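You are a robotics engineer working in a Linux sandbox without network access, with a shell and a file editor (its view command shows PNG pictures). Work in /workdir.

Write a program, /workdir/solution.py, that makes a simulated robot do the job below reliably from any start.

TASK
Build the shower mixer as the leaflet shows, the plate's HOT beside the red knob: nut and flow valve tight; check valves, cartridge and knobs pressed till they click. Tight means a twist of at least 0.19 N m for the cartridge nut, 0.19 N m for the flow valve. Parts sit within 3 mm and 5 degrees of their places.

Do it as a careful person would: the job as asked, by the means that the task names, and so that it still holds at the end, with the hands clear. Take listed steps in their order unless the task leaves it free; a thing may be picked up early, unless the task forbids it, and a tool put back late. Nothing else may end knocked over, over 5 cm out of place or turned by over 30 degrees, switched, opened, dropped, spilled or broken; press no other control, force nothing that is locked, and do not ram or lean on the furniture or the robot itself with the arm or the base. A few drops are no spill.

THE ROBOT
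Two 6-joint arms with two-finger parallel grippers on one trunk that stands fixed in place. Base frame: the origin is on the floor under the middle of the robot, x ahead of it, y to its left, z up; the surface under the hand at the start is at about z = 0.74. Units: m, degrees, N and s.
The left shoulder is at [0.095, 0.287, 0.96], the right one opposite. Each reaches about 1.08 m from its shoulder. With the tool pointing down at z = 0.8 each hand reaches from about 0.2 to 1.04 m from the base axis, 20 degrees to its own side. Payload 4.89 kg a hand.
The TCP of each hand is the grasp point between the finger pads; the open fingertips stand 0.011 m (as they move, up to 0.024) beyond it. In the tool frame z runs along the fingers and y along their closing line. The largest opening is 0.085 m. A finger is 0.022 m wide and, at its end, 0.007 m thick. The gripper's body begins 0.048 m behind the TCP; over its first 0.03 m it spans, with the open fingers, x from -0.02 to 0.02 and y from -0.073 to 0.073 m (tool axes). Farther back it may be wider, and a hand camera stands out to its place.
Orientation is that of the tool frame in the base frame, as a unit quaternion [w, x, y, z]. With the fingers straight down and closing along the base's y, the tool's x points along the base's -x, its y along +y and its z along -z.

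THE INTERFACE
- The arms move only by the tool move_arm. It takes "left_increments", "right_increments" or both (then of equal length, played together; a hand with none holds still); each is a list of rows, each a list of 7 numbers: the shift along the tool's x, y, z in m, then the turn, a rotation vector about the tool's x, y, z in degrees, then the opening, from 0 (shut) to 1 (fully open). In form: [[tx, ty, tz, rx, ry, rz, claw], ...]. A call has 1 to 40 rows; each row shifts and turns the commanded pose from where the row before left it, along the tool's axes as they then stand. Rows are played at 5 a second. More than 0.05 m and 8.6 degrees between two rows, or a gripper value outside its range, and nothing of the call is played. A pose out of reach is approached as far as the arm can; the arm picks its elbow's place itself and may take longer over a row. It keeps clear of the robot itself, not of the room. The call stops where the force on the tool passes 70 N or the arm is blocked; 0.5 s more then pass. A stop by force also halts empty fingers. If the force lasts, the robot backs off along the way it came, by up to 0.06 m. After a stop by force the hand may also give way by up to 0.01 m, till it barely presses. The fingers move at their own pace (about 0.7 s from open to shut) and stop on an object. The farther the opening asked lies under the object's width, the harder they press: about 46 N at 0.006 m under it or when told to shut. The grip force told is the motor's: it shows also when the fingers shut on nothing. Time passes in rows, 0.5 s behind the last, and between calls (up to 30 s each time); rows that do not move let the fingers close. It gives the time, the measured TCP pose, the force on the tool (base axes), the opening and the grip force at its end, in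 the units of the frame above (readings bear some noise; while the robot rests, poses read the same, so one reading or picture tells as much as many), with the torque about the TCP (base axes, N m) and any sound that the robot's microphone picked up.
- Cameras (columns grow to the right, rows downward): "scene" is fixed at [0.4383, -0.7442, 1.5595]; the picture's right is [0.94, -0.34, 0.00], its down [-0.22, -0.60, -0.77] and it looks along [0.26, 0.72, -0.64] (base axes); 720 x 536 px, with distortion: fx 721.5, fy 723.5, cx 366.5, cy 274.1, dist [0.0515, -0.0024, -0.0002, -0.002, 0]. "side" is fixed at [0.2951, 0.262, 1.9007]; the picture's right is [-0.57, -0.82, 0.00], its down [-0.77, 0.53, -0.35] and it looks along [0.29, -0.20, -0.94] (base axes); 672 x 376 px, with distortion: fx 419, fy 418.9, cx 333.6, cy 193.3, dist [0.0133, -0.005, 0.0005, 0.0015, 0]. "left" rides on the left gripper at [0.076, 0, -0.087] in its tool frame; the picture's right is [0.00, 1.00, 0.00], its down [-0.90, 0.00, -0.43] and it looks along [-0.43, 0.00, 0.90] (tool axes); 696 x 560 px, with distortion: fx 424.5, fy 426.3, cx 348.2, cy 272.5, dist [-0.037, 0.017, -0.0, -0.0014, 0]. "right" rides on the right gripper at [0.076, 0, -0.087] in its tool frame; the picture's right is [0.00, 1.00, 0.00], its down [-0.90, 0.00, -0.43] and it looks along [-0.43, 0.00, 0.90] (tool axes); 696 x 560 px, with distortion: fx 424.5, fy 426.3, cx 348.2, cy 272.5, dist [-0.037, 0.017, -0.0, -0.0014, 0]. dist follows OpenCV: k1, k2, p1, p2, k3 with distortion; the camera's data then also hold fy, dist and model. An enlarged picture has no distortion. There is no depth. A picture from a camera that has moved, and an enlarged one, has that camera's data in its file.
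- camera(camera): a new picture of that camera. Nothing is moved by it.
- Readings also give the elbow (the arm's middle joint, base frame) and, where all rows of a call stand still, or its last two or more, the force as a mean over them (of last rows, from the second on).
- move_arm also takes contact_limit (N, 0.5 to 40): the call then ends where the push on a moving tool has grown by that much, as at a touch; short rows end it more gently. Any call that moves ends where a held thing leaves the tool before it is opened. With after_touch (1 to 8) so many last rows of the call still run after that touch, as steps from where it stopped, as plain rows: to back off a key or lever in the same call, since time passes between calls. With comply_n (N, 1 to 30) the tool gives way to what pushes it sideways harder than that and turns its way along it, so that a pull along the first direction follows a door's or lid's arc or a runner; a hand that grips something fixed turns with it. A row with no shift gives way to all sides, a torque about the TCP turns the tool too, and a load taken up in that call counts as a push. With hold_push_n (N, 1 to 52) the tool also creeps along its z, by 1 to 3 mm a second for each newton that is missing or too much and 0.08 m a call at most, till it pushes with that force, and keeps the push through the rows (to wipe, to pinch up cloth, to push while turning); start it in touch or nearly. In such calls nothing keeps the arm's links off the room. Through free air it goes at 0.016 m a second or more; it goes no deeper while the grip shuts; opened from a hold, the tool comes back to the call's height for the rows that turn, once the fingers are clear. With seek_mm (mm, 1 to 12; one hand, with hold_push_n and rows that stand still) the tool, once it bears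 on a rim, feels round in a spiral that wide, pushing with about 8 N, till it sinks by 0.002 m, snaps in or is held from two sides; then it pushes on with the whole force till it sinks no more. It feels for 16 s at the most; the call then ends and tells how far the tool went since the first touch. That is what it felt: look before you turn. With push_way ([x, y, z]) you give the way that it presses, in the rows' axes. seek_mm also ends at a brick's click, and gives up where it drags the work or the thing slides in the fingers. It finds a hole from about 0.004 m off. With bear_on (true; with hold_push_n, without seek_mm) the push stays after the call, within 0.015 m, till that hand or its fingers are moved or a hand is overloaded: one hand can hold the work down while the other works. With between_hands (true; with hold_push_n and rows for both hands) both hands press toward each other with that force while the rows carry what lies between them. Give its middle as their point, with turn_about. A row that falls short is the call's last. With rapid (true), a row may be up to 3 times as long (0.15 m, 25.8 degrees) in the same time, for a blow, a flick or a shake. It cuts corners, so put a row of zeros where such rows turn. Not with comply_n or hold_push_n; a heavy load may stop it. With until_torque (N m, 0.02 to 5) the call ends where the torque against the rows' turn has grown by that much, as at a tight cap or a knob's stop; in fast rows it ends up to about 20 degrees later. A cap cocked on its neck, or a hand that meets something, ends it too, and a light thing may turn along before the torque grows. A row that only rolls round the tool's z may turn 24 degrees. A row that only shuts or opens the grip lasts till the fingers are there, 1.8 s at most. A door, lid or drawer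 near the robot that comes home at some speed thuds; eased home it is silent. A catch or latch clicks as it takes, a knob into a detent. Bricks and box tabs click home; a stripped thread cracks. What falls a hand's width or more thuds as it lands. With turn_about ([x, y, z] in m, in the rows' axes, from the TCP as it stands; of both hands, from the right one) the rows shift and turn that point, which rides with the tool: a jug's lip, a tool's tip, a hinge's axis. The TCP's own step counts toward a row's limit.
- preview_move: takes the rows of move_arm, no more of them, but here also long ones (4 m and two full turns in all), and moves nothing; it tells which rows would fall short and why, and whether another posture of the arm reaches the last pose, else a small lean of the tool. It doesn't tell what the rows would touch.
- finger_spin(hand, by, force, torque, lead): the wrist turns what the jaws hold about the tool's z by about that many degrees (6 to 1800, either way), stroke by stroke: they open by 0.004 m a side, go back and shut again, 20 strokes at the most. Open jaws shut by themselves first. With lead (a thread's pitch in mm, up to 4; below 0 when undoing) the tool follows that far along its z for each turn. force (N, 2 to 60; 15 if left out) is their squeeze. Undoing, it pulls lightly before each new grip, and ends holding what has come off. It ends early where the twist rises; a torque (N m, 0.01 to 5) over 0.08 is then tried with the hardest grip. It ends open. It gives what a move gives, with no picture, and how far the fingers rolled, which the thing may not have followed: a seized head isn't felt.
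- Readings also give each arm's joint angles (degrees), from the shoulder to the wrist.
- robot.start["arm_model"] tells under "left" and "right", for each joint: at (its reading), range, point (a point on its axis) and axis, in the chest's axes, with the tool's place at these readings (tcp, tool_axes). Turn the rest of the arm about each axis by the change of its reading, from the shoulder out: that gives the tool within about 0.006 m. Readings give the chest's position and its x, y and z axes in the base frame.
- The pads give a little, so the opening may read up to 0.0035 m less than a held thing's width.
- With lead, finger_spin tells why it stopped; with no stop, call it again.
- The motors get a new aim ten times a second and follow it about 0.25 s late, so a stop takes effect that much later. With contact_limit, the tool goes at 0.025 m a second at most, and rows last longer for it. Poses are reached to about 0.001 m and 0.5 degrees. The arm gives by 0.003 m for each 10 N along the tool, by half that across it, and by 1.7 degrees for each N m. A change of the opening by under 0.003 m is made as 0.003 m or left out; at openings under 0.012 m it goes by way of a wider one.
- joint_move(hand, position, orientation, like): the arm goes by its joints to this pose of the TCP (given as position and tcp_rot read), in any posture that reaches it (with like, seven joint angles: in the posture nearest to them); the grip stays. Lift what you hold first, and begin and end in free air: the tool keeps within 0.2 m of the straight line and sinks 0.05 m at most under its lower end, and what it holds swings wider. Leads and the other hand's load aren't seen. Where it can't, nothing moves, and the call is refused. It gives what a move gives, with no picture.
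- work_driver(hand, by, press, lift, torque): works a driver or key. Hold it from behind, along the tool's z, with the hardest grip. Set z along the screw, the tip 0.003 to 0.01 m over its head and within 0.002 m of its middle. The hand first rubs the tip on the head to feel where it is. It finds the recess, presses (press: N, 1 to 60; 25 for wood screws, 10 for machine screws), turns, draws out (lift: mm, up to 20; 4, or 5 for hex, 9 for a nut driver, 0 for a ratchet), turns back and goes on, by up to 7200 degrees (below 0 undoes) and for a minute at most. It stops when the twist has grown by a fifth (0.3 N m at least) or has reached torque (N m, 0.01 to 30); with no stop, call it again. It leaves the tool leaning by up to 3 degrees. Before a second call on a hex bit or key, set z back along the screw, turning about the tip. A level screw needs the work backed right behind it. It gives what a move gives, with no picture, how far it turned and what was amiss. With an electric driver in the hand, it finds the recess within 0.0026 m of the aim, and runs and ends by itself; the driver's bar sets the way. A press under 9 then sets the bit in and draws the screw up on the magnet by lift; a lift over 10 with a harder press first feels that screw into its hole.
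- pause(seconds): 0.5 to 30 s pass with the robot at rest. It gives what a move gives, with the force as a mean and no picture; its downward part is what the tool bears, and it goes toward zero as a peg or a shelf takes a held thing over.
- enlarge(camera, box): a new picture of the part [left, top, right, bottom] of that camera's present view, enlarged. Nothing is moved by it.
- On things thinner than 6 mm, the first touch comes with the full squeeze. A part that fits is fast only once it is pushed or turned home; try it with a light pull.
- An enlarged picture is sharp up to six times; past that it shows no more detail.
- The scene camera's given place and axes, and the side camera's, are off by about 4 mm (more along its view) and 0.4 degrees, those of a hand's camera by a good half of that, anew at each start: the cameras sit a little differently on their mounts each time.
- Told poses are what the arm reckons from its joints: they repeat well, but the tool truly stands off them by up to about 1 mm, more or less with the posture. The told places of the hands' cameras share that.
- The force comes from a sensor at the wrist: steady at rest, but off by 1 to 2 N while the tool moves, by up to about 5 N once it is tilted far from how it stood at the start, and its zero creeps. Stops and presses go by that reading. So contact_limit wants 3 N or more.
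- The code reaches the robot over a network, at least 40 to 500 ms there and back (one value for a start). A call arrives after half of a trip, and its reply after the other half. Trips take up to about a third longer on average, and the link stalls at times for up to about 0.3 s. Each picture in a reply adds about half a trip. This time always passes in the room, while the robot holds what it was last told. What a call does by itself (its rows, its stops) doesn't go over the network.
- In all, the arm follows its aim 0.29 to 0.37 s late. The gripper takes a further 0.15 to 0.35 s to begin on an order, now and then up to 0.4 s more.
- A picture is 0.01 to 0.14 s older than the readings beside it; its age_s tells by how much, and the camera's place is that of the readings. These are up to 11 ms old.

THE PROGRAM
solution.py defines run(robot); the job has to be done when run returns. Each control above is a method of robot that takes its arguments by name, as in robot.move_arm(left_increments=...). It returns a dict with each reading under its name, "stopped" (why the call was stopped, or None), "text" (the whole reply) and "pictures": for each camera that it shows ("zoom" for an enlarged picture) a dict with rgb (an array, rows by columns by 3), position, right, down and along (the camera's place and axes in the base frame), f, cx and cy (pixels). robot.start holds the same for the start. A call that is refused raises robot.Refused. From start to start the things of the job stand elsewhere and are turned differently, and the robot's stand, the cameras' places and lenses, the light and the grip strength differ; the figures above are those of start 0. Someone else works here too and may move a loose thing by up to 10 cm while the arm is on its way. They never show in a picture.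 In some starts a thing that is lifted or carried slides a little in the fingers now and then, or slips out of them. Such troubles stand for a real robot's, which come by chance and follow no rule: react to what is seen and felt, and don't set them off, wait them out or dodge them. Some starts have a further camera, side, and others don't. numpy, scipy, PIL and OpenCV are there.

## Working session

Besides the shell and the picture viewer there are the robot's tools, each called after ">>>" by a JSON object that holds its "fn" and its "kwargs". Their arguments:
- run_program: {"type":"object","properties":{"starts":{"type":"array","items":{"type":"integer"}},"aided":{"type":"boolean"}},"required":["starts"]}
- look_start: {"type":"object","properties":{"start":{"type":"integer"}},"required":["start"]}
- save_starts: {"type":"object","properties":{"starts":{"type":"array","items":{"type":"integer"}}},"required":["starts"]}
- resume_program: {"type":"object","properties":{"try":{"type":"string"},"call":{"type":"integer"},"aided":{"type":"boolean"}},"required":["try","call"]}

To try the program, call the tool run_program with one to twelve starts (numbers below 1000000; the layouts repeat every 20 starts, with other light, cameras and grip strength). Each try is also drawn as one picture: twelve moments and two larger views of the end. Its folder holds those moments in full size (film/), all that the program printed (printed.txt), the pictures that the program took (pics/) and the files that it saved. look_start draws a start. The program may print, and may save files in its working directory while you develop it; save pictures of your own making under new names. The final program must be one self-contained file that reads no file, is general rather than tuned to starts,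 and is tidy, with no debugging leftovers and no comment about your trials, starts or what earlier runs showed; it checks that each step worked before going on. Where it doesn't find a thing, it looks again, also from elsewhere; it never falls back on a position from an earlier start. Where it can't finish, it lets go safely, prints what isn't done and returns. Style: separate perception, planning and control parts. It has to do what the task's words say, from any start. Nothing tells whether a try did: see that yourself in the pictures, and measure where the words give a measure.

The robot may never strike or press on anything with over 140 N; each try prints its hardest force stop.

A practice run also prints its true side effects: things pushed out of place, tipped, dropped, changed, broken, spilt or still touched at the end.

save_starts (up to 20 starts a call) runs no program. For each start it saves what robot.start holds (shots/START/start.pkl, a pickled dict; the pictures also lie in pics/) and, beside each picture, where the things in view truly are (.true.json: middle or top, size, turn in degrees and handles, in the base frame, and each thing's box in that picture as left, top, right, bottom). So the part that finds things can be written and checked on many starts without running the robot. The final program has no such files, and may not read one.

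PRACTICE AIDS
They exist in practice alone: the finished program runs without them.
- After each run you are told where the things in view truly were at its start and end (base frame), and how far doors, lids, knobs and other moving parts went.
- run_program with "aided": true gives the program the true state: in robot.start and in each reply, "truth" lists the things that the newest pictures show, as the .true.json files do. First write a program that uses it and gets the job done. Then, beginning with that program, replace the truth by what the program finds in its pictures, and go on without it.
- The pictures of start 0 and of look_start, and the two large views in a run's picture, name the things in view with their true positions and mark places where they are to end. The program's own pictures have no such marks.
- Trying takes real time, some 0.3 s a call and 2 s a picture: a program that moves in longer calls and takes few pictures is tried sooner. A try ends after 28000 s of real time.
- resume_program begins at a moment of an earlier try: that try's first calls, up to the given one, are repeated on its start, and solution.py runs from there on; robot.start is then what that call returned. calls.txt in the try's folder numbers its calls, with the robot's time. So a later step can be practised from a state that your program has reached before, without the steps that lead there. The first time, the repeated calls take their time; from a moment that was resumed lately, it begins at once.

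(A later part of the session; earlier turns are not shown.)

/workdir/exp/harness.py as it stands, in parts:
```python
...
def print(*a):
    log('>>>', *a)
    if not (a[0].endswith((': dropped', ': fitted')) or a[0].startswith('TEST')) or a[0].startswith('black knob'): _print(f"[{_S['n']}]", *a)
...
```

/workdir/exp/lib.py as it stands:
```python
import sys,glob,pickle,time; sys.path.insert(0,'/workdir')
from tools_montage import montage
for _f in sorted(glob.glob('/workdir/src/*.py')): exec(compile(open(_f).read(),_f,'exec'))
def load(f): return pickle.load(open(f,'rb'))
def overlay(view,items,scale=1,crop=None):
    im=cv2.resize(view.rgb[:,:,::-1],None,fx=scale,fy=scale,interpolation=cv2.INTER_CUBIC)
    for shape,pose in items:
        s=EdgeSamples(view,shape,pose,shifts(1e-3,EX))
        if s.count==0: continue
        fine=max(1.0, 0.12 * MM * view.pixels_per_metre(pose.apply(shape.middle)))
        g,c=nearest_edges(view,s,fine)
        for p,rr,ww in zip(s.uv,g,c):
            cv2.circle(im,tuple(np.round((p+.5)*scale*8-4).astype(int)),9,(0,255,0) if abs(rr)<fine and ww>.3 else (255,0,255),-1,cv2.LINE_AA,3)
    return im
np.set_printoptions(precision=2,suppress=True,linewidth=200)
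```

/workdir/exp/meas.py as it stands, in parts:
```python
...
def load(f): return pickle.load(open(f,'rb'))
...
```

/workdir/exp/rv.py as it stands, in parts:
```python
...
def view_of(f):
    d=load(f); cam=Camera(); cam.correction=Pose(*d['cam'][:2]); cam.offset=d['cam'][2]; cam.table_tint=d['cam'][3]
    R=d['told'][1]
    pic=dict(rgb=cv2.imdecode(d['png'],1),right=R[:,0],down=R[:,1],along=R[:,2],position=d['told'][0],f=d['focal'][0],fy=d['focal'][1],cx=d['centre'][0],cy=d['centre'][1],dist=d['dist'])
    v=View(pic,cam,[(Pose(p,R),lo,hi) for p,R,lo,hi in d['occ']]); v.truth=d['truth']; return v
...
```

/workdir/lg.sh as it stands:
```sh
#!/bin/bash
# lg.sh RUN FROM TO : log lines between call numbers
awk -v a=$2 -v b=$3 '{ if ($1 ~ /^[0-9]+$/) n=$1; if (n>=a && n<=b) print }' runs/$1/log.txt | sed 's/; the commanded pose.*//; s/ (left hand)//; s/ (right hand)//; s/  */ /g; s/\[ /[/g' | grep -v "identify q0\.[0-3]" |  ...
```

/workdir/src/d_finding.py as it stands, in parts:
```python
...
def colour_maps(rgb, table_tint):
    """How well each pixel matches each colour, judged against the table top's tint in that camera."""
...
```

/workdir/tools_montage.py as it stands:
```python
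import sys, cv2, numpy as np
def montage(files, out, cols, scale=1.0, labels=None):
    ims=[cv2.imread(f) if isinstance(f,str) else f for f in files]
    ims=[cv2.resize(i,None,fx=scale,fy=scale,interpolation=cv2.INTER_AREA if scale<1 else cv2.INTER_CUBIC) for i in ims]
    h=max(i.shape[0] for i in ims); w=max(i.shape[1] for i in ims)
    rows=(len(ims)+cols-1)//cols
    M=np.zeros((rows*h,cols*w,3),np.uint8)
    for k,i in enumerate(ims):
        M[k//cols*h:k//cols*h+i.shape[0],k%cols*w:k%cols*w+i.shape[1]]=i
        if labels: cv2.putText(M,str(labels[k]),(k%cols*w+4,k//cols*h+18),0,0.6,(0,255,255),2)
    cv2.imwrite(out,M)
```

>>> {"fn": "run_program", "kwargs": {"starts": [34,35,36,37,38,39], "aided": true}}

```text
start 34: the program ran to its end; ended at 1622 s after 530 calls; force stops 0; side effects: sm sleeve b on the floor; picture: runs/028_start34/film.png
truly, at the start (base frame, m): trim sleeve middle [0.64, 0.188, 0.769], turned -105.0 degrees; trim sleeve middle [0.684, 0.275, 0.769], turned -118.0 degrees; cover plate middle [0.798, -0.373, 0.747], turned -159.0 degrees; red check valve middle [0.673, 0.1, 0.747], turned 178.0 degrees; blue check valve middle [0.707, -0.069, 0.747], turned -117.0 degrees; thermostat cartridge middle [0.831, -0.071, 0.753], turned -26.0 degrees; cartridge nut middle [0.645, 0.356, 0.751], turned -104.0 degrees; flow valve middle [0.644, -0.069, 0.773], turned -115.0 degrees; temperature knob middle [0.872, 0.214, 0.757], turned 108.0 degrees; flow knob middle [0.705, -0.21, 0.757], turned -76.0 degrees
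truly, at the end (base frame, m): trim sleeve middle [0.804, 0.112, 0.809], turned -93.0 degrees; trim sleeve middle [0.641, 0.692, 0.028], turned -134.0 degrees; cover plate middle [0.798, -0.373, 0.747], turned -159.0 degrees; red check valve middle [0.818, 0.062, 0.792], turned -146.0 degrees; blue check valve middle [0.784, 0.064, 0.792], turned -149.0 degrees; thermostat cartridge middle [0.805, 0.111, 0.816], turned -142.0 degrees; cartridge nut middle [0.804, 0.111, 0.807], turned -146.0 degrees; flow valve middle [0.798, 0.015, 0.819], turned -32.0 degrees; temperature knob middle [0.872, 0.214, 0.757], turned 108.0 degrees; flow knob middle [0.705, -0.21, 0.757], turned -76.0 degrees
[399] flow valve's sleeve: it is not where it was
[528] giving up, since the flow valve's sleeve is nowhere in sight; not fitted: flow valve's sleeve, cover plate, red knob, black knob

start 35: the program ran to its end; ended at 2252 s after 776 calls; force stops 0; side effects: none; picture: runs/028_start35/film.png
truly, at the start (base frame, m): trim sleeve middle [0.665, 0.195, 0.769], turned -105.0 degrees; trim sleeve middle [0.633, 0.298, 0.769], turned 40.0 degrees; cover plate middle [0.749, -0.278, 0.747], turned -66.0 degrees; red check valve middle [0.517, 0.037, 0.747], turned 141.0 degrees; blue check valve middle [0.471, -0.125, 0.747], turned -35.0 degrees; thermostat cartridge middle [0.444, -0.021, 0.753], turned 4.0 degrees; cartridge nut middle [0.567, 0.206, 0.751], turned -43.0 degrees; flow valve middle [0.541, -0.203, 0.759], turned 122.0 degrees; temperature knob middle [0.759, 0.259, 0.757], turned -119.0 degrees; flow knob middle [0.529, -0.291, 0.757], turned -23.0 degrees
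truly, at the end (base frame, m): trim sleeve middle [0.65, 0.056, 0.809], turned -158.0 degrees; trim sleeve middle [0.657, -0.039, 0.809], turned -105.0 degrees; cover plate middle [0.654, 0.009, 0.821], turned -86.0 degrees; red check valve middle [0.671, 0.01, 0.792], turned 130.0 degrees; blue check valve middle [0.637, 0.007, 0.792], turned 35.0 degrees; thermostat cartridge middle [0.651, 0.056, 0.816], turned -102.0 degrees; cartridge nut middle [0.651, 0.056, 0.807], turned 123.0 degrees; flow valve middle [0.658, -0.04, 0.819], turned 35.0 degrees; temperature knob middle [0.651, 0.056, 0.853], turned -130.0 degrees; flow knob middle [0.658, -0.04, 0.853], turned 145.0 degrees
[690] black knob: dropped
[708] black knob: the fingers closed to 0 mm instead of 44 mm
[773] black knob: fitted

start 36: the program ran to its end; ended at 602 s after 212 calls; force stops 0; side effects: none; picture: runs/028_start36/film.png
truly, at the start (base frame, m): trim sleeve middle [0.593, 0.166, 0.769], turned 106.0 degrees; trim sleeve middle [0.784, 0.389, 0.769], turned 86.0 degrees; cover plate middle [0.955, -0.028, 0.747], turned -72.0 degrees; red check valve middle [0.628, 0.335, 0.747], turned -175.0 degrees; blue check valve middle [0.683, 0.079, 0.747], turned -67.0 degrees; thermostat cartridge middle [0.68, 0.391, 0.753], turned -104.0 degrees; cartridge nut middle [0.73, 0.561, 0.751], turned 5.0 degrees; flow valve middle [0.841, -0.005, 0.773], turned -80.0 degrees; temperature knob middle [0.801, 0.493, 0.757], turned 39.0 degrees; flow knob middle [0.77, 0.013, 0.757], turned -44.0 degrees
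truly, at the end (base frame, m): trim sleeve middle [0.593, 0.166, 0.769], turned 106.0 degrees; trim sleeve middle [0.784, 0.389, 0.769], turned 86.0 degrees; cover plate middle [0.955, -0.028, 0.747], turned -72.0 degrees; red check valve middle [0.816, 0.2, 0.792], turned 173.0 degrees; blue check valve middle [0.782, 0.196, 0.792], turned 95.0 degrees; thermostat cartridge middle [0.69, 0.487, 0.753], turned 167.0 degrees; cartridge nut middle [0.73, 0.561, 0.751], turned 5.0 degrees; flow valve middle [0.841, -0.005, 0.773], turned -80.0 degrees; temperature knob middle [0.801, 0.493, 0.757], turned 39.0 degrees; flow knob middle [0.77, 0.013, 0.757], turned -44.0 degrees
[210] giving up, since the cartridge is nowhere in sight; not fitted: cartridge, cartridge nut, flow valve, cartridge's sleeve, flow valve's sleeve, cover plate, red knob, black knob

start 37: the program ran to its end; ended at 1630 s after 592 calls; force stops 0; side effects: none; picture: runs/028_start37/film.png
truly, at the start (base frame, m): trim sleeve middle [0.605, -0.154, 0.769], turned 78.0 degrees; trim sleeve middle [0.771, 0.196, 0.769], turned 177.0 degrees; cover plate middle [0.867, -0.534, 0.747], turned 85.0 degrees; red check valve middle [0.697, -0.09, 0.747], turned -39.0 degrees; blue check valve middle [0.632, -0.22, 0.747], turned -56.0 degrees; thermostat cartridge middle [0.721, -0.01, 0.753], turned -144.0 degrees; cartridge nut middle [0.72, 0.091, 0.751], turned -117.0 degrees; flow valve middle [0.75, -0.364, 0.759], turned -96.0 degrees; temperature knob middle [0.925, -0.071, 0.757], turned -95.0 degrees; flow knob middle [0.602, -0.34, 0.757], turned 51.0 degrees
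truly, at the end (base frame, m): trim sleeve middle [0.806, -0.13, 0.809], turned 52.0 degrees; trim sleeve middle [0.789, -0.224, 0.809], turned 170.0 degrees; cover plate middle [0.798, -0.178, 0.821], turned -101.0 degrees; red check valve middle [0.815, -0.18, 0.792], turned -38.0 degrees; blue check valve middle [0.781, -0.174, 0.792], turned 0.0 degrees; thermostat cartridge middle [0.807, -0.13, 0.816], turned -18.0 degrees; cartridge nut middle [0.807, -0.13, 0.807], turned -74.0 degrees; flow valve middle [0.789, -0.224, 0.819], turned 22.0 degrees; temperature knob middle [0.806, -0.13, 0.853], turned 141.0 degrees; flow knob middle [0.789, -0.224, 0.853], turned 32.0 degrees
[66] blue check valve: it slipped out of the fingers
[178] cartridge: it slipped out of the fingers
[559] black knob: dropped
[590] black knob: fitted

start 38: the program ran to its end; ended at 1855 s after 668 calls; force stops 0; side effects: none; picture: runs/028_start38/film.png
truly, at the start (base frame, m): trim sleeve middle [0.679, 0.256, 0.769], turned 95.0 degrees; trim sleeve middle [0.524, 0.091, 0.769], turned 107.0 degrees; cover plate middle [0.891, -0.314, 0.747], turned -23.0 degrees; red check valve middle [0.464, -0.098, 0.747], turned 155.0 degrees; blue check valve middle [0.528, -0.034, 0.747], turned 97.0 degrees; thermostat cartridge middle [0.616, 0.165, 0.753], turned -133.0 degrees; cartridge nut middle [0.511, 0.194, 0.751], turned -154.0 degrees; flow valve middle [0.688, -0.286, 0.759], turned 33.0 degrees; temperature knob middle [0.704, 0.136, 0.757], turned -3.0 degrees; flow knob middle [0.459, -0.212, 0.757], turned 16.0 degrees; leaflet middle [0.855, 0.046, 0.873], turned -96.0 degrees
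truly, at the end (base frame, m): trim sleeve middle [0.654, 0.003, 0.809], turned 28.0 degrees; trim sleeve middle [0.65, -0.093, 0.809], turned 46.0 degrees; cover plate middle [0.63, -0.046, 0.834], turned -87.0 degrees; red check valve middle [0.668, -0.045, 0.792], turned -180.0 degrees; blue check valve middle [0.634, -0.044, 0.792], turned 156.0 degrees; thermostat cartridge middle [0.653, 0.003, 0.816], turned -89.0 degrees; cartridge nut middle [0.653, 0.003, 0.807], turned 85.0 degrees; flow valve middle [0.649, -0.093, 0.819], turned 90.0 degrees; temperature knob middle [0.704, 0.136, 0.757], turned -3.0 degrees; flow knob middle [0.459, -0.212, 0.757], turned 16.0 degrees
[399] flow valve: it slid in the fingers
[666] giving up, since the cover plate is nowhere in sight; not fitted: cover plate, red knob, black knob

start 39: the program ran to its end; ended at 2317 s after 733 calls; force stops 0; side effects: sm flow knob on the floor; picture: runs/028_start39/film.png
truly, at the start (base frame, m): trim sleeve middle [0.523, 0.052, 0.769], turned -86.0 degrees; trim sleeve middle [0.702, 0.4, 0.769], turned 76.0 degrees; cover plate middle [0.909, -0.186, 0.747], turned -83.0 degrees; red check valve middle [0.74, 0.28, 0.747], turned -52.0 degrees; blue check valve middle [0.672, -0.055, 0.747], turned 176.0 degrees; thermostat cartridge middle [0.605, 0.057, 0.753], turned -65.0 degrees; cartridge nut middle [0.441, 0.237, 0.751], turned -14.0 degrees; flow valve middle [0.762, -0.058, 0.773], turned -70.0 degrees; temperature knob middle [0.674, 0.314, 0.757], turned -73.0 degrees; flow knob middle [0.684, -0.162, 0.757], turned -87.0 degrees
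truly, at the end (base frame, m): trim sleeve middle [0.742, 0.047, 0.809], turned -76.0 degrees; trim sleeve middle [0.723, 0.141, 0.809], turned 133.0 degrees; cover plate middle [0.733, 0.094, 0.821], turned -78.0 degrees; red check valve middle [0.749, 0.097, 0.792], turned 52.0 degrees; blue check valve middle [0.716, 0.09, 0.792], turned -172.0 degrees; thermostat cartridge middle [0.723, 0.141, 0.816], turned 117.0 degrees; cartridge nut middle [0.723, 0.141, 0.807], turned -51.0 degrees; flow valve middle [0.742, 0.046, 0.819], turned -16.0 degrees; temperature knob middle [0.723, 0.141, 0.853], turned -173.0 degrees; flow knob middle [0.192, -0.838, 0.022], turned 58.0 degrees
[598] black knob: dropped
[650] black knob: it is not where it was
[731] giving up, since the black knob is nowhere in sight; not fitted: black knob
```

```bash
cd /workdir && ./lg.sh 028_start36 150 215 220 | grep -E "plan|EXAM|fit f|>>>" ; echo; ./lg.sh 028_start38 570 670 240 | grep -E "EXAM|fit f|>>>"; grep -E "identify" runs/028_start38/log.txt | tail -12 | cut -c1-220;  grep -E "identify" runs/028_start36/log.txt | tail -5 | cut -c1-220; cat exp/rv.py exp/ds.py exp/track.py
```

```text
 fit f0176_023_identify q0.54 [781.5 251.8 848.5] y-17 t168.8 moved[-5.1 2.7 -2.9] 11.2deg truth blue check valve d[6.2 53.7 21.1] y95.0 t0 32 54 NONE
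 EXAMINE 168 cartridge near [799. 199.4 740. ] -> None table=False cpu8
 fit f0198_025_identify q0.74 [697.5 523.3 753. ] y-103 t90.0 moved[0.2 -0.5 0. ] 0.1deg truth thermostat cartridge d[-0.4 1.2 0. ] y167.0 t90 74 18 NONE
 fit f0200_026_identify q0.73 [697.3 523.3 753. ] y-103 t90.0 moved[0.1 -0.5 0. ] 0.0deg truth thermostat cartridge d[-0.6 1.2 0. ] y167.0 t90 73 20 NONE
 fit f0208_027_identify q0.54 [782.2 250.9 848.8] y-17 t165.0 moved[-2.1 1.2 -2. ] 15.0deg truth blue check valve d[9.2 52.2 22. ] y95.0 t0 33 54 NONE
 EXAMINE 200 cartridge near [799. 199.4 740. ] -> None table=False cpu8
>>> giving up, since the cartridge is nowhere in sight; not fitted: cartridge, cartridge nut, flow valve, cartridge's sleeve, flow valve's sleeve, cover plate, red knob, black knob

 fit f0571_083_fit_in_hand q0.74 [649. -92. 861.] y177 t0.1 moved[-0.3 0.1 0.1] 0.1deg truth trim sleeve d[-0.1 -0. 0. ] y45.0 t0 
 fit f0572_084_body_shift q0.68 [651. -44.5 739.4] y-2 t0.0 moved[0.1 -0.4 -0.6] 0.1deg 
 fit f0581_085_body_shift q0.68 [651.3 -44.3 739.7] y-2 t0.0 moved[0.4 -0.2 -0.3] 0.1deg 
 fit f0581_086_seated q0.78 [649.1 -92.1 779.5] y-2 t0.1 moved[-0.1 0.2 -0.2] 0.1deg truth trim sleeve d[0.1 -0.1 -0.5] y45.0 t0 
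>>> flow valve's sleeve: fitted
 fit f0584_087_identify q0.80 [890.8 -313.6 740. ] y67 t0.0 moved[7.6 -3.5 0. ] 0.2deg truth cover plate d[-0.2 0.4 -4. ] y-23.0 t0 80 69 80 69
>>> TEST DROP cover plate at [-4.8 -4.7 138.8]
>>> cover plate: dropped
 EXAMINE 595 cover plate near [647.8 -1. 959.7] -> None table=False cpu12
 EXAMINE 626 cover plate near [650.9 -44.1 740. ] -> None table=False cpu9
 EXAMINE 655 cover plate near [650.9 -44.1 740. ] -> None table=False cpu8
>>> giving up, since the cover plate is nowhere in sight; not fitted: cover plate, red knob, black knob
   fit f0537_077_identify q0.21 [764.4 -46.7 768. ] y77 t90.0 moved[-0.9  7.3  0. ] 2.9deg truth red check valve d[103.1  26.5 -24. ] y-180.0 t0 14 14 21 21 15 14 NONE
   fit f0539_078_identify q0.19 [760.1 -54.8 768. ] y69 t90.0 moved[-1.4 -2.   0. ] 4.9deg truth red check valve d[102.6  17.2 -24. ] y-180.0 t0 15 18 19 17 19 18 NONE
   fit f0541_079_identify q0.63 [ 511.4 -110.9  768. ] y173 t90.0 moved[-0.7  0.4  0. ] 2.1deg truth trim sleeve d[-0.3  0.8  0. ] y83.0 t90 63 27
   fit f0546_080_identify q0.62 [ 511.4 -111.3  768. ] y172 t90.0 moved[-4.   4.1  0. ] 0.9deg truth trim sleeve d[-0.4  0.5  0. ] y83.0 t90 62 27 62 21 17 14 22 41 12 11 12 11
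   fit f0563_082_identify q0.78 [440.2 -39.9 740. ] y-180 t0.0 moved[ 0.2 -0.   0. ] 0.0deg truth trim sleeve d[0.2 0.1 0. ] y48.0 t0 78 37 78 37 22 21 21 20 38 78
   fit f0584_087_identify q0.80 [ 890.8 -313.6  740. ] y67 t0.0 moved[ 7.6 -3.5  0. ] 0.2deg truth cover plate d[-0.2  0.4 -4. ] y-23.0 t0 80 69 80 69
   fit f0604_088_identify q0.34 [664.4 -69.7 860.1] y-180 t49.2 moved[-2.1 -4.7  1.4] 3.4deg truth cover plate d[ 32.1 -23.7  28. ] y-87.0 t52 23 22 33 34 21 24 NONE
   fit f0606_089_identify q0.38 [650.4 -44.4 810.6] y178 t1.6 moved[-0.4 -0.3 -3.4] 1.6deg truth blue check valve d[16.4 -0.4 21.6] y156.0 t0 22 23 33 31 36 38 NONE
   fit f0635_090_identify q0.28 [651.8 -43.9 815.2] y-2 t0.9 moved[0.8 0.2 1.2] 0.9deg truth cover plate d[ 21.7   2.  -15.8] y-87.0 t52 28 27 NONE
   fit f0637_091_identify q0.31 [653.9 -43.  811.3] y-2 t4.6 moved[ 3.1  1.3 -2.7] 4.6deg truth red check valve d[-14.1   2.2  22.3] y-180.0 t0 31 25 NONE
   fit f0664_092_identify q0.28 [652.4 -45.2 814.3] y-2 t2.5 moved[ 1.4 -1.   0.3] 2.5deg truth cover plate d[ 22.3   0.9 -16.7] y-87.0 t52 28 28 NONE
   fit f0666_093_identify q0.31 [652.7 -43.6 810. ] y85 t5.3 moved[ 1.8  0.9 -4. ] 5.4deg truth red check valve d[-15.3   1.7  21. ] y-180.0 t0 31 29 NONE
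   fit f0178_024_identify q0.24 [791.3 243.2 778.8] y7 t0.5 moved[-1.8 -4.2 -1.2] 0.5deg truth blue check valve d[ 9.5 46.9 22.8] y95.0 t0 24 6 NONE
   fit f0198_025_identify q0.74 [697.5 523.3 753. ] y-103 t90.0 moved[ 0.2 -0.5  0. ] 0.1deg truth thermostat cartridge d[-0.4  1.2  0. ] y167.0 t90 74 18 NONE
   fit f0200_026_identify q0.73 [697.3 523.3 753. ] y-103 t90.0 moved[ 0.1 -0.5  0. ] 0.0deg truth thermostat cartridge d[-0.6  1.2  0. ] y167.0 t90 73 20 NONE
   fit f0208_027_identify q0.54 [782.2 250.9 848.8] y-17 t165.0 moved[-2.1  1.2 -2. ] 15.0deg truth blue check valve d[ 9.2 52.2 22. ] y95.0 t0 33 54 NONE
   fit f0210_028_identify q0.24 [791.5 243.2 778.8] y7 t0.3 moved[-1.8 -4.  -1.2] 0.3deg truth blue check valve d[ 9.5 47.  22.8] y95.0 t0 24 7 NONE
from lib import *
def view_of(f):
    d=load(f); cam=Camera(); cam.correction=Pose(*d['cam'][:2]); cam.offset=d['cam'][2]; cam.table_tint=d['cam'][3]
    R=d['told'][1]
    pic=dict(rgb=cv2.imdecode(d['png'],1),right=R[:,0],down=R[:,1],along=R[:,2],position=d['told'][0],f=d['focal'][0],fy=d['focal'][1],cx=d['centre'][0],cy=d['centre'][1],dist=d['dist'])
    v=View(pic,cam,[(Pose(p,R),lo,hi) for p,R,lo,hi in d['occ']]); v.truth=d['truth']; return v
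def scene_from(f):
    d=load(f); sc=Scene(); up=lambda p: None if p is None else Pose(*p)
    sc.outline,sc.body,sc.leaflet=d['outline'],up(d['body']),up(d['leaflet'])
    for q,(p,ls,ft) in zip(sc.parts,d['parts']): q.pose,q.last_seen,q.fitted=up(p),ls,ft
    return sc
def pp(p): return 'None' if p is None else f"{p.p*1e3} y{bearing(p.axis) if 5 < p.tilt < 175 else wrapped(p.yaw):.0f} t{p.tilt:.1f}"
from rv import *
import re,os
def dataset(pattern,kind='identify'):
    """(run, n, part index, quality, pose, is_true, state file) for logged fits"""
    for lg in sorted(glob.glob(f'/workdir/runs/{pattern}/log.txt')):
        d=os.path.dirname(lg); names=[q.name for q in parts_in_order()] if 'names' not in locals() else names; best={}
        for l in open(lg):
            m=re.match(r'=== (.*) call (\d+)',l)
            if m: k=names.index(m[1]); st=f'{d}/state{int(m[2]):04d}.pkl'
            m=re.match(r' +fit f(\d+)_\d+_'+kind+r' q([\d.]+) \[(.*?)\] y(-?\d+) t([\d.]+) .*truth (.*) d\[(.*?)\] y(\S+) t(\d+)',l)
            if m:
                t=float(m[5]); pose=Pose(np.array(m[3].split(),float)*MM,turn(EZ,float(m[4]))@turn(EY,t))
                e=np.linalg.norm(np.array(m[7].split(),float)); ok=e<(6.5 if k in(4,7) else 4) and abs(t-float(m[9]))<15 and m[6].split()[-1]==names[k].split()[-1]
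                n=int(m[1])
                if n not in best or best[n][3]<float(m[2]): best[n]=(d,n,k,float(m[2]),pose,ok,st)
        yield from best.values()
import sys,glob,pickle,re,numpy as np
run,name,a,b=sys.argv[1],sys.argv[2],int(sys.argv[3]),int(sys.argv[4])
T={int(l.split()[0]):float(l.split()[1]) for l in open(f'/workdir/runs/{run}/calls.txt')}
last=None; out=[]
for f in sorted(glob.glob(f'/workdir/runs/{run}/v*.pkl')):
    n=int(f[-8:-4])
    if a<=n<=b:
        for t in pickle.load(open(f,'rb'))['truth'] or []:
            if name in t['name']:
                c=np.array(t['centre'])*1e3
                if last is None or (T[n]-last[0]>12 and np.linalg.norm(c-last[1])>0):
                    out.append(f"#{n} {T[n]:.0f}s ({c[0]:.0f},{c[1]:.0f},{c[2]:.0f}) t{t['tilt']}"+(f" v={np.linalg.norm(c-last[1])/(T[n]-last[0]):.1f}" if last else '')); last=(T[n],c)
print('; '.join(out))
```

```bash
cd /workdir && python3 exp/track.py 028_start36 thermo 160 212; grep -E "TEST DROP|EXAM" runs/028_start34/log.txt | tail -6 | cut -c1-200;  ./lg.sh 028_start34 380 420 200 | grep -E "EXAM|fit f|>>>|plan"; python3 exp/track.py 028_start39 "flow knob" 595 731; ./lg.sh 028_start39 596 660 180 | grep -E "EXAM|fit f|>>>|plan"; cd exp; python3 - <<'E'
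from rv import *
import glob
ims=[cv2.imread(glob.glob('/workdir/runs/028_start36/f0198*')[0])]+[view_of(f'/workdir/runs/028_start38/v{n:04d}.pkl').rgb[:,:,::-1] for n in (598,600)]
cv2.imwrite('/workdir/tmp/x.png',np.hstack([cv2.resize(i,(520,420)) for i in ims]))
E
```

```text
#161 409s (690,487,753) t90
   EXAMINE 258 flow valve near [740.   18.7 905.8] -> [727.8   7.8 752.5] y-108 t76.6 table=False cpu11
>>> TEST DROP cartridge's sleeve at [-11.5 104.3 121.1]
   EXAMINE 326 cartridge's sleeve near [798.3 167.8 980.4] -> None table=False cpu25
   EXAMINE 400 flow valve's sleeve near [716.7 758.  769. ] -> None table=False cpu4
   EXAMINE 437 flow valve's sleeve near [802.2  63.1 740. ] -> None table=False cpu28
   EXAMINE 494 flow valve's sleeve near [802.2  63.1 740. ] -> None table=False cpu29
 fit f0384_057_fit_in_hand q0.75 [805.2 110.5 861.2] y87 t0.3 moved[-0.6 -0.3 -0.1] 0.1deg truth trim sleeve d[0.2 -0.3 0.2] y-93.0 t0 
 fit f0385_058_body_shift q0.73 [801.9 63.2 740.3] y-4 t0.0 moved[-0.3 0.2 0.3] 0.0deg 
 fit f0394_059_body_shift q0.75 [801.9 63.1 740.6] y-4 t0.0 moved[-0.3 0. 0.6] 0.1deg 
 fit f0394_060_seated q0.82 [805.2 111.5 779.7] y-4 t0.1 moved[0.1 0.6 -0.9] 0.1deg truth trim sleeve d[1.2 -0.5 -0.3] y-93.0 t0 
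>>> cartridge's sleeve: fitted
 plan flow valve's sleeve at [716.7 758. 798. ] y-125 t180.0: left cost10.9 fits=False grip56 grasp [712.7 752.3 777.6] y55 t40 goal [745. 588.6 768. ] y-100 t90.0 cpu1.2
>>> flow valve's sleeve: it is not where it was
 EXAMINE 400 flow valve's sleeve near [716.7 758. 769. ] -> None table=False cpu4
#602 1859s (192,-838,22) t90
>>> black knob: dropped
 fit f0610_092_identify q0.53 [742. 47.3 838.9] y12 t0.8 moved[0. 0.7 1.9] 0.8deg truth flow valve d[0.3 1.4 36.7] y-16.0 t0 53 36 NONE
 EXAMINE 599 black knob near [743.4 21.3 955.8] -> None table=False cpu10
 fit f0647_098_identify q0.53 [782.7 178.8 834.3] y12 t122.2 moved[0.2 0.9 -2. ] 3.5deg truth thermostat cartridge d[73.6 40.7 9.3] y117.0 t0 35 51 35 49 53 32
 EXAMINE 636 black knob near [732.6 93.8 740. ] -> [782.7 178.8 834.3] y12 t122.2 table=False cpu11
 plan black knob at [782.7 178.8 834.3] y12 t122.2: left cost10.3 fits=False grip44 grasp [797.4 181.8 838.5] y12 t2 goal [694.2 344.2 762. ] y20 t90.0 cpu0.3
>>> black knob: it is not where it was
 fit f0661_101_identify q0.53 [742.1 47.2 838.6] y12 t0.5 moved[-0.1 0.6 2.6] 0.5deg truth flow valve d[0.2 1.3 36.4] y-16.0 t0 53 36 NONE
 EXAMINE 651 black knob near [796.6 181.7 825.3] -> None table=False cpu8
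```

View /workdir/tmp/x.png

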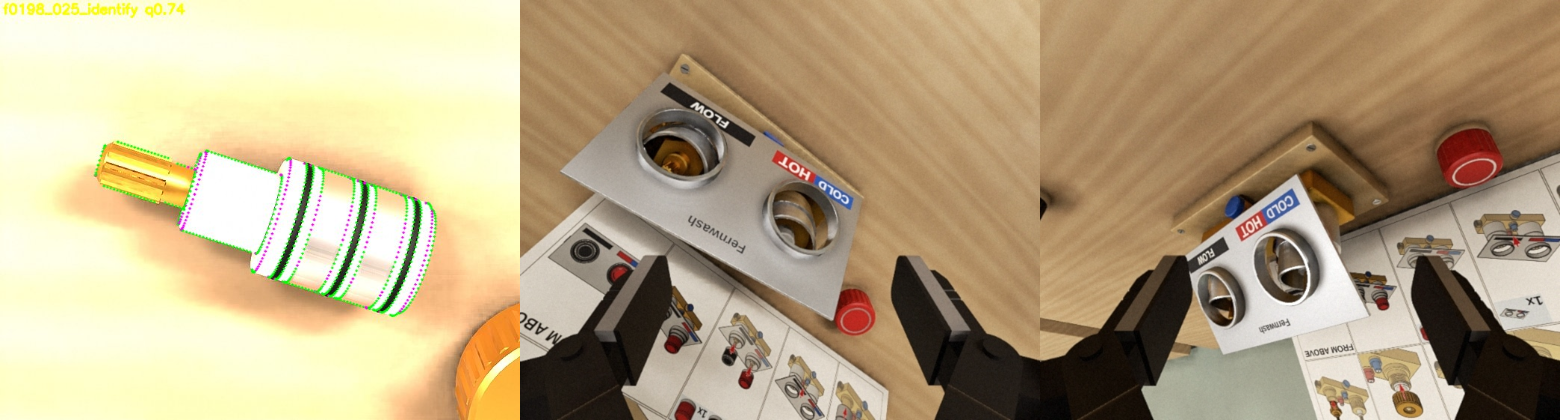

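>>> {"fn": "save_starts", "kwargs": {"starts": [100,101,102,103,104,105,106,107,108,109,110,111,112,113,114,115,116,117,118,119]}}

```text
shots/100: start.pkl, pics/000_scene.true.json, pics/000_right.true.json, pics/000_left.true.json, pics/000_side.true.json
shots/101: start.pkl, pics/000_scene.true.json, pics/000_right.true.json, pics/000_left.true.json, pics/000_side.true.json
shots/102: start.pkl, pics/000_scene.true.json, pics/000_right.true.json, pics/000_left.true.json, pics/000_side.true.json
shots/103: start.pkl, pics/000_scene.true.json, pics/000_right.true.json, pics/000_left.true.json, pics/000_side.true.json
shots/104: start.pkl, pics/000_scene.true.json, pics/000_right.true.json, pics/000_left.true.json, pics/000_side.true.json
shots/105: start.pkl, pics/000_scene.true.json, pics/000_right.true.json, pics/000_left.true.json, pics/000_side.true.json
shots/106: start.pkl, pics/000_scene.true.json, pics/000_right.true.json, pics/000_left.true.json, pics/000_side.true.json
shots/107: start.pkl, pics/000_scene.true.json, pics/000_right.true.json, pics/000_left.true.json, pics/000_side.true.json
shots/108: start.pkl, pics/000_scene.true.json, pics/000_right.true.json, pics/000_left.true.json, pics/000_side.true.json
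shots/109: start.pkl, pics/000_scene.true.json, pics/000_right.true.json, pics/000_left.true.json, pics/000_side.true.json
shots/110: start.pkl, pics/000_scene.true.json, pics/000_right.true.json, pics/000_left.true.json, pics/000_side.true.json
shots/111: start.pkl, pics/000_scene.true.json, pics/000_right.true.json, pics/000_left.true.json, pics/000_side.true.json
shots/112: start.pkl, pics/000_scene.true.json, pics/000_right.true.json, pics/000_left.true.json, pics/000_side.true.json
shots/113: start.pkl, pics/000_scene.true.json, pics/000_right.true.json, pics/000_left.true.json, pics/000_side.true.json
shots/114: start.pkl, pics/000_scene.true.json, pics/000_right.true.json, pics/000_left.true.json, pics/000_side.true.json
shots/115: start.pkl, pics/000_scene.true.json, pics/000_right.true.json, pics/000_left.true.json, pics/000_side.true.json
shots/116: start.pkl, pics/000_scene.true.json, pics/000_right.true.json, pics/000_left.true.json, pics/000_side.true.json
shots/117: start.pkl, pics/000_scene.true.json, pics/000_right.true.json, pics/000_left.true.json, pics/000_side.true.json
shots/118: start.pkl, pics/000_scene.true.json, pics/000_right.true.json, pics/000_left.true.json, pics/000_side.true.json
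shots/119: start.pkl, pics/000_scene.true.json, pics/000_right.true.json, pics/000_left.true.json, pics/000_side.true.json
```

```bash
cd /workdir/exp; python3 - <<'E'
from rv import *
import glob
pal=np.array([(150,120,80),(255,190,0),(255,0,0),(0,0,255),(255,255,255),(0,0,0),(0,200,120)],float)
rows=[]
fs=sorted(glob.glob('/workdir/runs/028_start36/v*.pkl'))
sel=[fs[1],fs[2],fs[6],'/workdir/runs/028_start36/v0198.pkl']
for f in sel:
    v=view_of(f); m=colour_maps(v.smooth,v.camera.table_tint); print(v.camera.table_tint.round(2).tolist())
    m[...,6]=np.maximum(m[...,6]-m[...,4]-m[...,5],0)
    rows.append(np.vstack([cv2.resize(v.rgb,(380,306)),cv2.resize((m@pal).clip(0,255).astype(np.uint8),(380,306))]))
cv2.imwrite('/workdir/tmp/x.png',np.hstack(rows)[:,:,::-1])
out=[]
for d in sorted(glob.glob('/workdir/runs/02[2-58]_*')):
    fs=sorted(glob.glob(d+'/v*.pkl'))[:8]; r=[]
    for g in (fs[:4],fs[4:]):
        px=np.vstack([cv2.imdecode(load(f)['png'],1)[:300:4,::4].reshape(-1,3) for f in g]); r.append('%d/%d'%(np.median(px[:,1]),100*(px[:,0]>252).mean()))
    out.append(d[-2:]+':'+','.join(r))
print('  '.join(out))
E
```

```text
[0.0, 0.0, 0.0]
[0.0, 0.0, 0.0]
[0.0, 0.0, 0.0]
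[0.0, -0.10999999940395355, 5.559999942779541]
20:123/0,176/0  21:179/0,174/0  24:156/0,154/0  25:170/3,164/0  26:167/0,179/0  27:152/0,154/0  28:171/0,193/2  29:165/0,168/0  30:152/0,156/0  31:159/0,154/0  32:143/0,155/0  33:165/0,159/0  40:157/0,187/3  41:159/0,176/0  42:141/0,149/0  43:173/0,158/0  44:167/0,160/0  45:161/0,157/0  46:159/0,171/0  47:175/0,153/0  48:218/34,192/17  49:145/0,161/0  50:161/0,178/0  51:150/0,149/0  52:148/0,189/21  53:171/0,162/0  54:176/1,184/0  55:136/0,164/0  56:143/0,162/0  57:190/1,135/0  58:171/1,143/0  59:154/0,155/0  34:147/0,179/0  35:168/0,167/0  36:255/83,162/0  37:174/0,148/0  38:145/0,139/0  39:162/0,157/0
```

View /workdir/tmp/x.png

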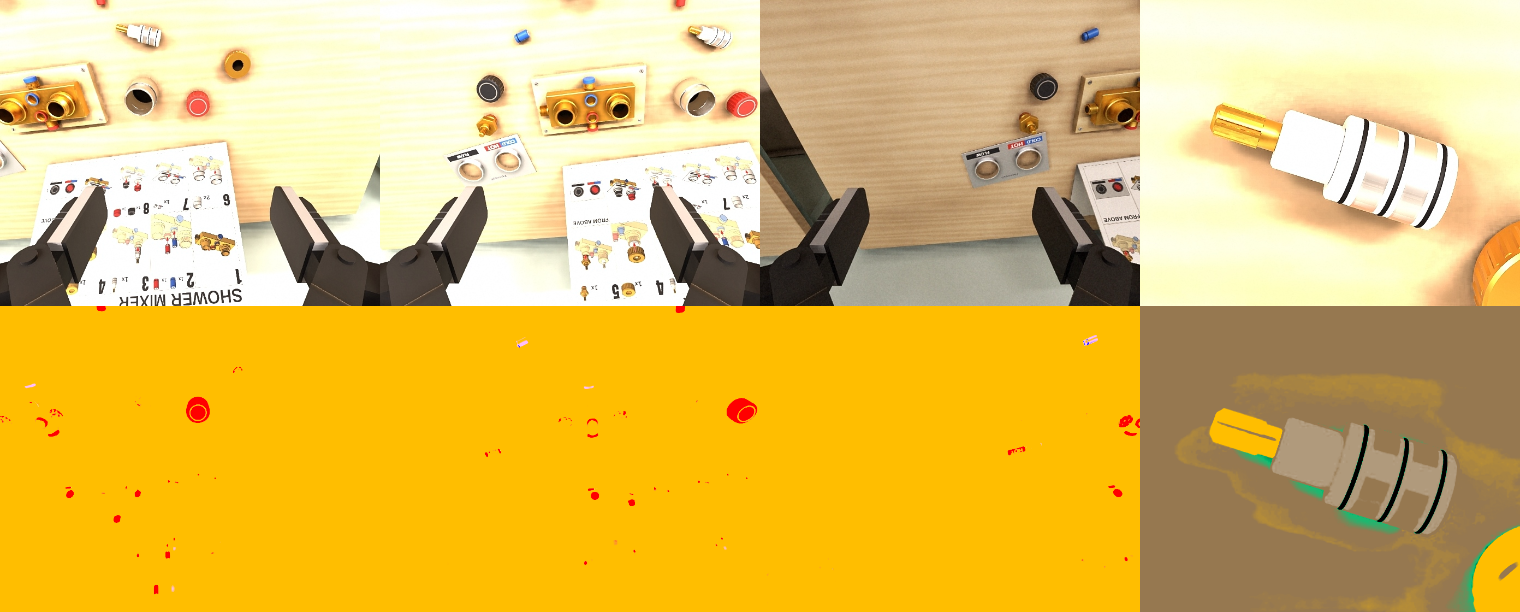

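>>> {"fn": "save_starts", "kwargs": {"starts": [36,48,52,120,121,122,123,124,125,126,127,128,129,130,131,132,133,134,135,136]}}

```text
shots/36: start.pkl, pics/000_scene.true.json, pics/000_right.true.json, pics/000_left.true.json, pics/000_side.true.json
shots/48: start.pkl, pics/000_scene.true.json, pics/000_right.true.json, pics/000_left.true.json, pics/000_side.true.json
shots/52: start.pkl, pics/000_scene.true.json, pics/000_right.true.json, pics/000_left.true.json, pics/000_side.true.json
shots/120: start.pkl, pics/000_scene.true.json, pics/000_right.true.json, pics/000_left.true.json, pics/000_side.true.json
shots/121: start.pkl, pics/000_scene.true.json, pics/000_right.true.json, pics/000_left.true.json, pics/000_side.true.json
shots/122: start.pkl, pics/000_scene.true.json, pics/000_right.true.json, pics/000_left.true.json, pics/000_side.true.json
shots/123: start.pkl, pics/000_scene.true.json, pics/000_right.true.json, pics/000_left.true.json, pics/000_side.true.json
shots/124: start.pkl, pics/000_scene.true.json, pics/000_right.true.json, pics/000_left.true.json, pics/000_side.true.json
shots/125: start.pkl, pics/000_scene.true.json, pics/000_right.true.json, pics/000_left.true.json, pics/000_side.true.json
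shots/126: start.pkl, pics/000_scene.true.json, pics/000_right.true.json, pics/000_left.true.json, pics/000_side.true.json
shots/127: start.pkl, pics/000_scene.true.json, pics/000_right.true.json, pics/000_left.true.json, pics/000_side.true.json
shots/128: start.pkl, pics/000_scene.true.json, pics/000_right.true.json, pics/000_left.true.json, pics/000_side.true.json
shots/129: start.pkl, pics/000_scene.true.json, pics/000_right.true.json, pics/000_left.true.json, pics/000_side.true.json
shots/130: start.pkl, pics/000_scene.true.json, pics/000_right.true.json, pics/000_left.true.json, pics/000_side.true.json
shots/131: start.pkl, pics/000_scene.true.json, pics/000_right.true.json, pics/000_left.true.json, pics/000_side.true.json
shots/132: start.pkl, pics/000_scene.true.json, pics/000_right.true.json, pics/000_left.true.json, pics/000_side.true.json
shots/133: start.pkl, pics/000_scene.true.json, pics/000_right.true.json, pics/000_left.true.json, pics/000_side.true.json
shots/134: start.pkl, pics/000_scene.true.json, pics/000_right.true.json, pics/000_left.true.json, pics/000_side.true.json
shots/135: start.pkl, pics/000_scene.true.json, pics/000_right.true.json, pics/000_left.true.json, pics/000_side.true.json
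shots/136: start.pkl, pics/000_scene.true.json, pics/000_right.true.json, pics/000_left.true.json, pics/000_side.true.json
```

```bash
cd /workdir/exp; cat > expo.py <<'E'
from lib import *
import os
out=[]; lo,hi=int(sys.argv[1]),int(sys.argv[2]); thr=len(sys.argv)>3
for s in sorted(map(int,os.listdir('/workdir/shots'))):
    if not lo<=s<=hi: continue
    st=load(f'/workdir/shots/{s}/start.pkl'); r=[]; odd=False
    for c in ('left','right'):
        px=np.asarray(st['pictures'][c]['rgb'])[150:330,200:500].reshape(-1,3); m=np.median(px,0); r.append('%d/%d/%d'%tuple(m)); odd|=m[0]>240 or m[1]<105
    if odd or not thr: out.append(f'{s}:'+','.join(r))
print('  '.join(out))
E
python3 expo.py 0 200 odd; python3 - <<'E'
from lib import *
ims=[np.asarray(load(f'/workdir/shots/{s}/start.pkl')['pictures'][c]['rgb']) for s,c in ((36,'left'),(36,'right'),(36,'scene'),(116,'left'),(48,'left'),(52,'right'))]
cv2.imwrite('/workdir/tmp/x.png',np.hstack([cv2.resize(i,(260,210)) for i in ims])[:,:,::-1])
E
```

```text
36:255/255/233,211/181/142  48:243/214/171,213/172/129  104:255/249/197,224/202/159  127:196/167/127,246/209/160
```

View /workdir/tmp/x.png

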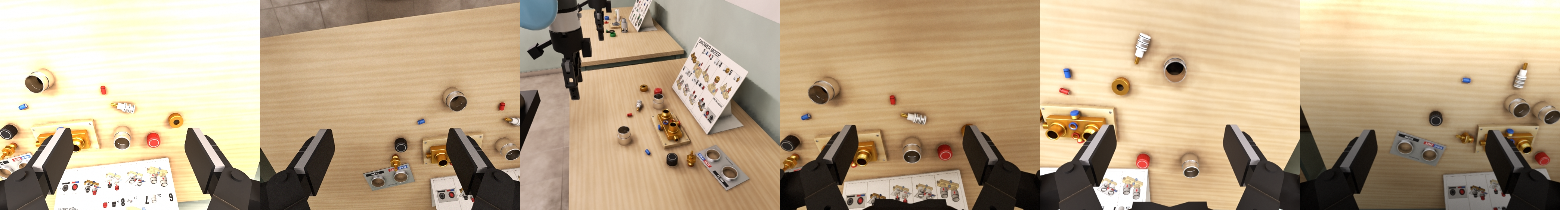

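```bash
cd /workdir/exp; python3 - <<'E'
from rv import *
import glob
for d in sorted(glob.glob('/workdir/runs/02[2-58]_*')):
    seq={'left':[],'right':[]}
    for f in sorted(glob.glob(d+'/v*.pkl')):
        o=load(f)
        if o['focal'][0]<470: seq[o['side']].append(int(np.median(cv2.imdecode(o['png'],1)[:300:4,::4,2 if d[-2:]=='36' else 1])))
    for s,v in seq.items():
        if max(v)>205 or min(v)<105: print(d[-2:],s,*v[:26])
fs=sorted(glob.glob('/workdir/runs/025_start52/v*.pkl'))[4:8]
cv2.imwrite('/workdir/tmp/x.png',np.hstack([cv2.resize(view_of(f).rgb,(330,266)) for f in fs])[:,:,::-1])
E
```

```text
21 right 193 158 172 178 178 173 178 182 152 156 214 169 190 157 171 171 160 172 148 167 187 171 172 190 177 147
28 right 197 190 192 194 161 192 202 188 189 199 204 188 193 199 200 197 183 213 114 189 192 202 206 182 152 194
42 right 142 146 149 160 162 153 128 102 129 145 156 139 151 143 134 137
48 left 209 220 212 232 229 224 203 218 200 215 189 217 220 210 203 176 206 191 216
52 right 172 194 224 191 196 163 241 201 194 204
57 right 139 142 122 143 146 132 104 126 93 127 125 121 136 131 128 112 133 138 148 110 113 87 135 140
34 left 138 149 153 149 150 157 141 144 156 139 156 145 146 158 159 147 145 146 132 158 138 155 158 159 151 111
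35 left 167 158 174 175 148 191 180 195 176 198 208 173 151 184 166 163 180 197 183 169 159 139 197 196 178 181
36 left 239 210 218 246 223 216 226 239 255 245 185 252 224 239 254 229 200 229 234 223 230 243 214 182 231
37 right 164 144 142 156 138 129 158 141 146 115 157 101 152 127 124 163 154 141 141 149 150 149 126 139 157 144
38 right 128 144 131 158 143 149 126 112 146 124 145 155 136 107 144 130 137 129 120 109 140 134 147 136 128 142
```

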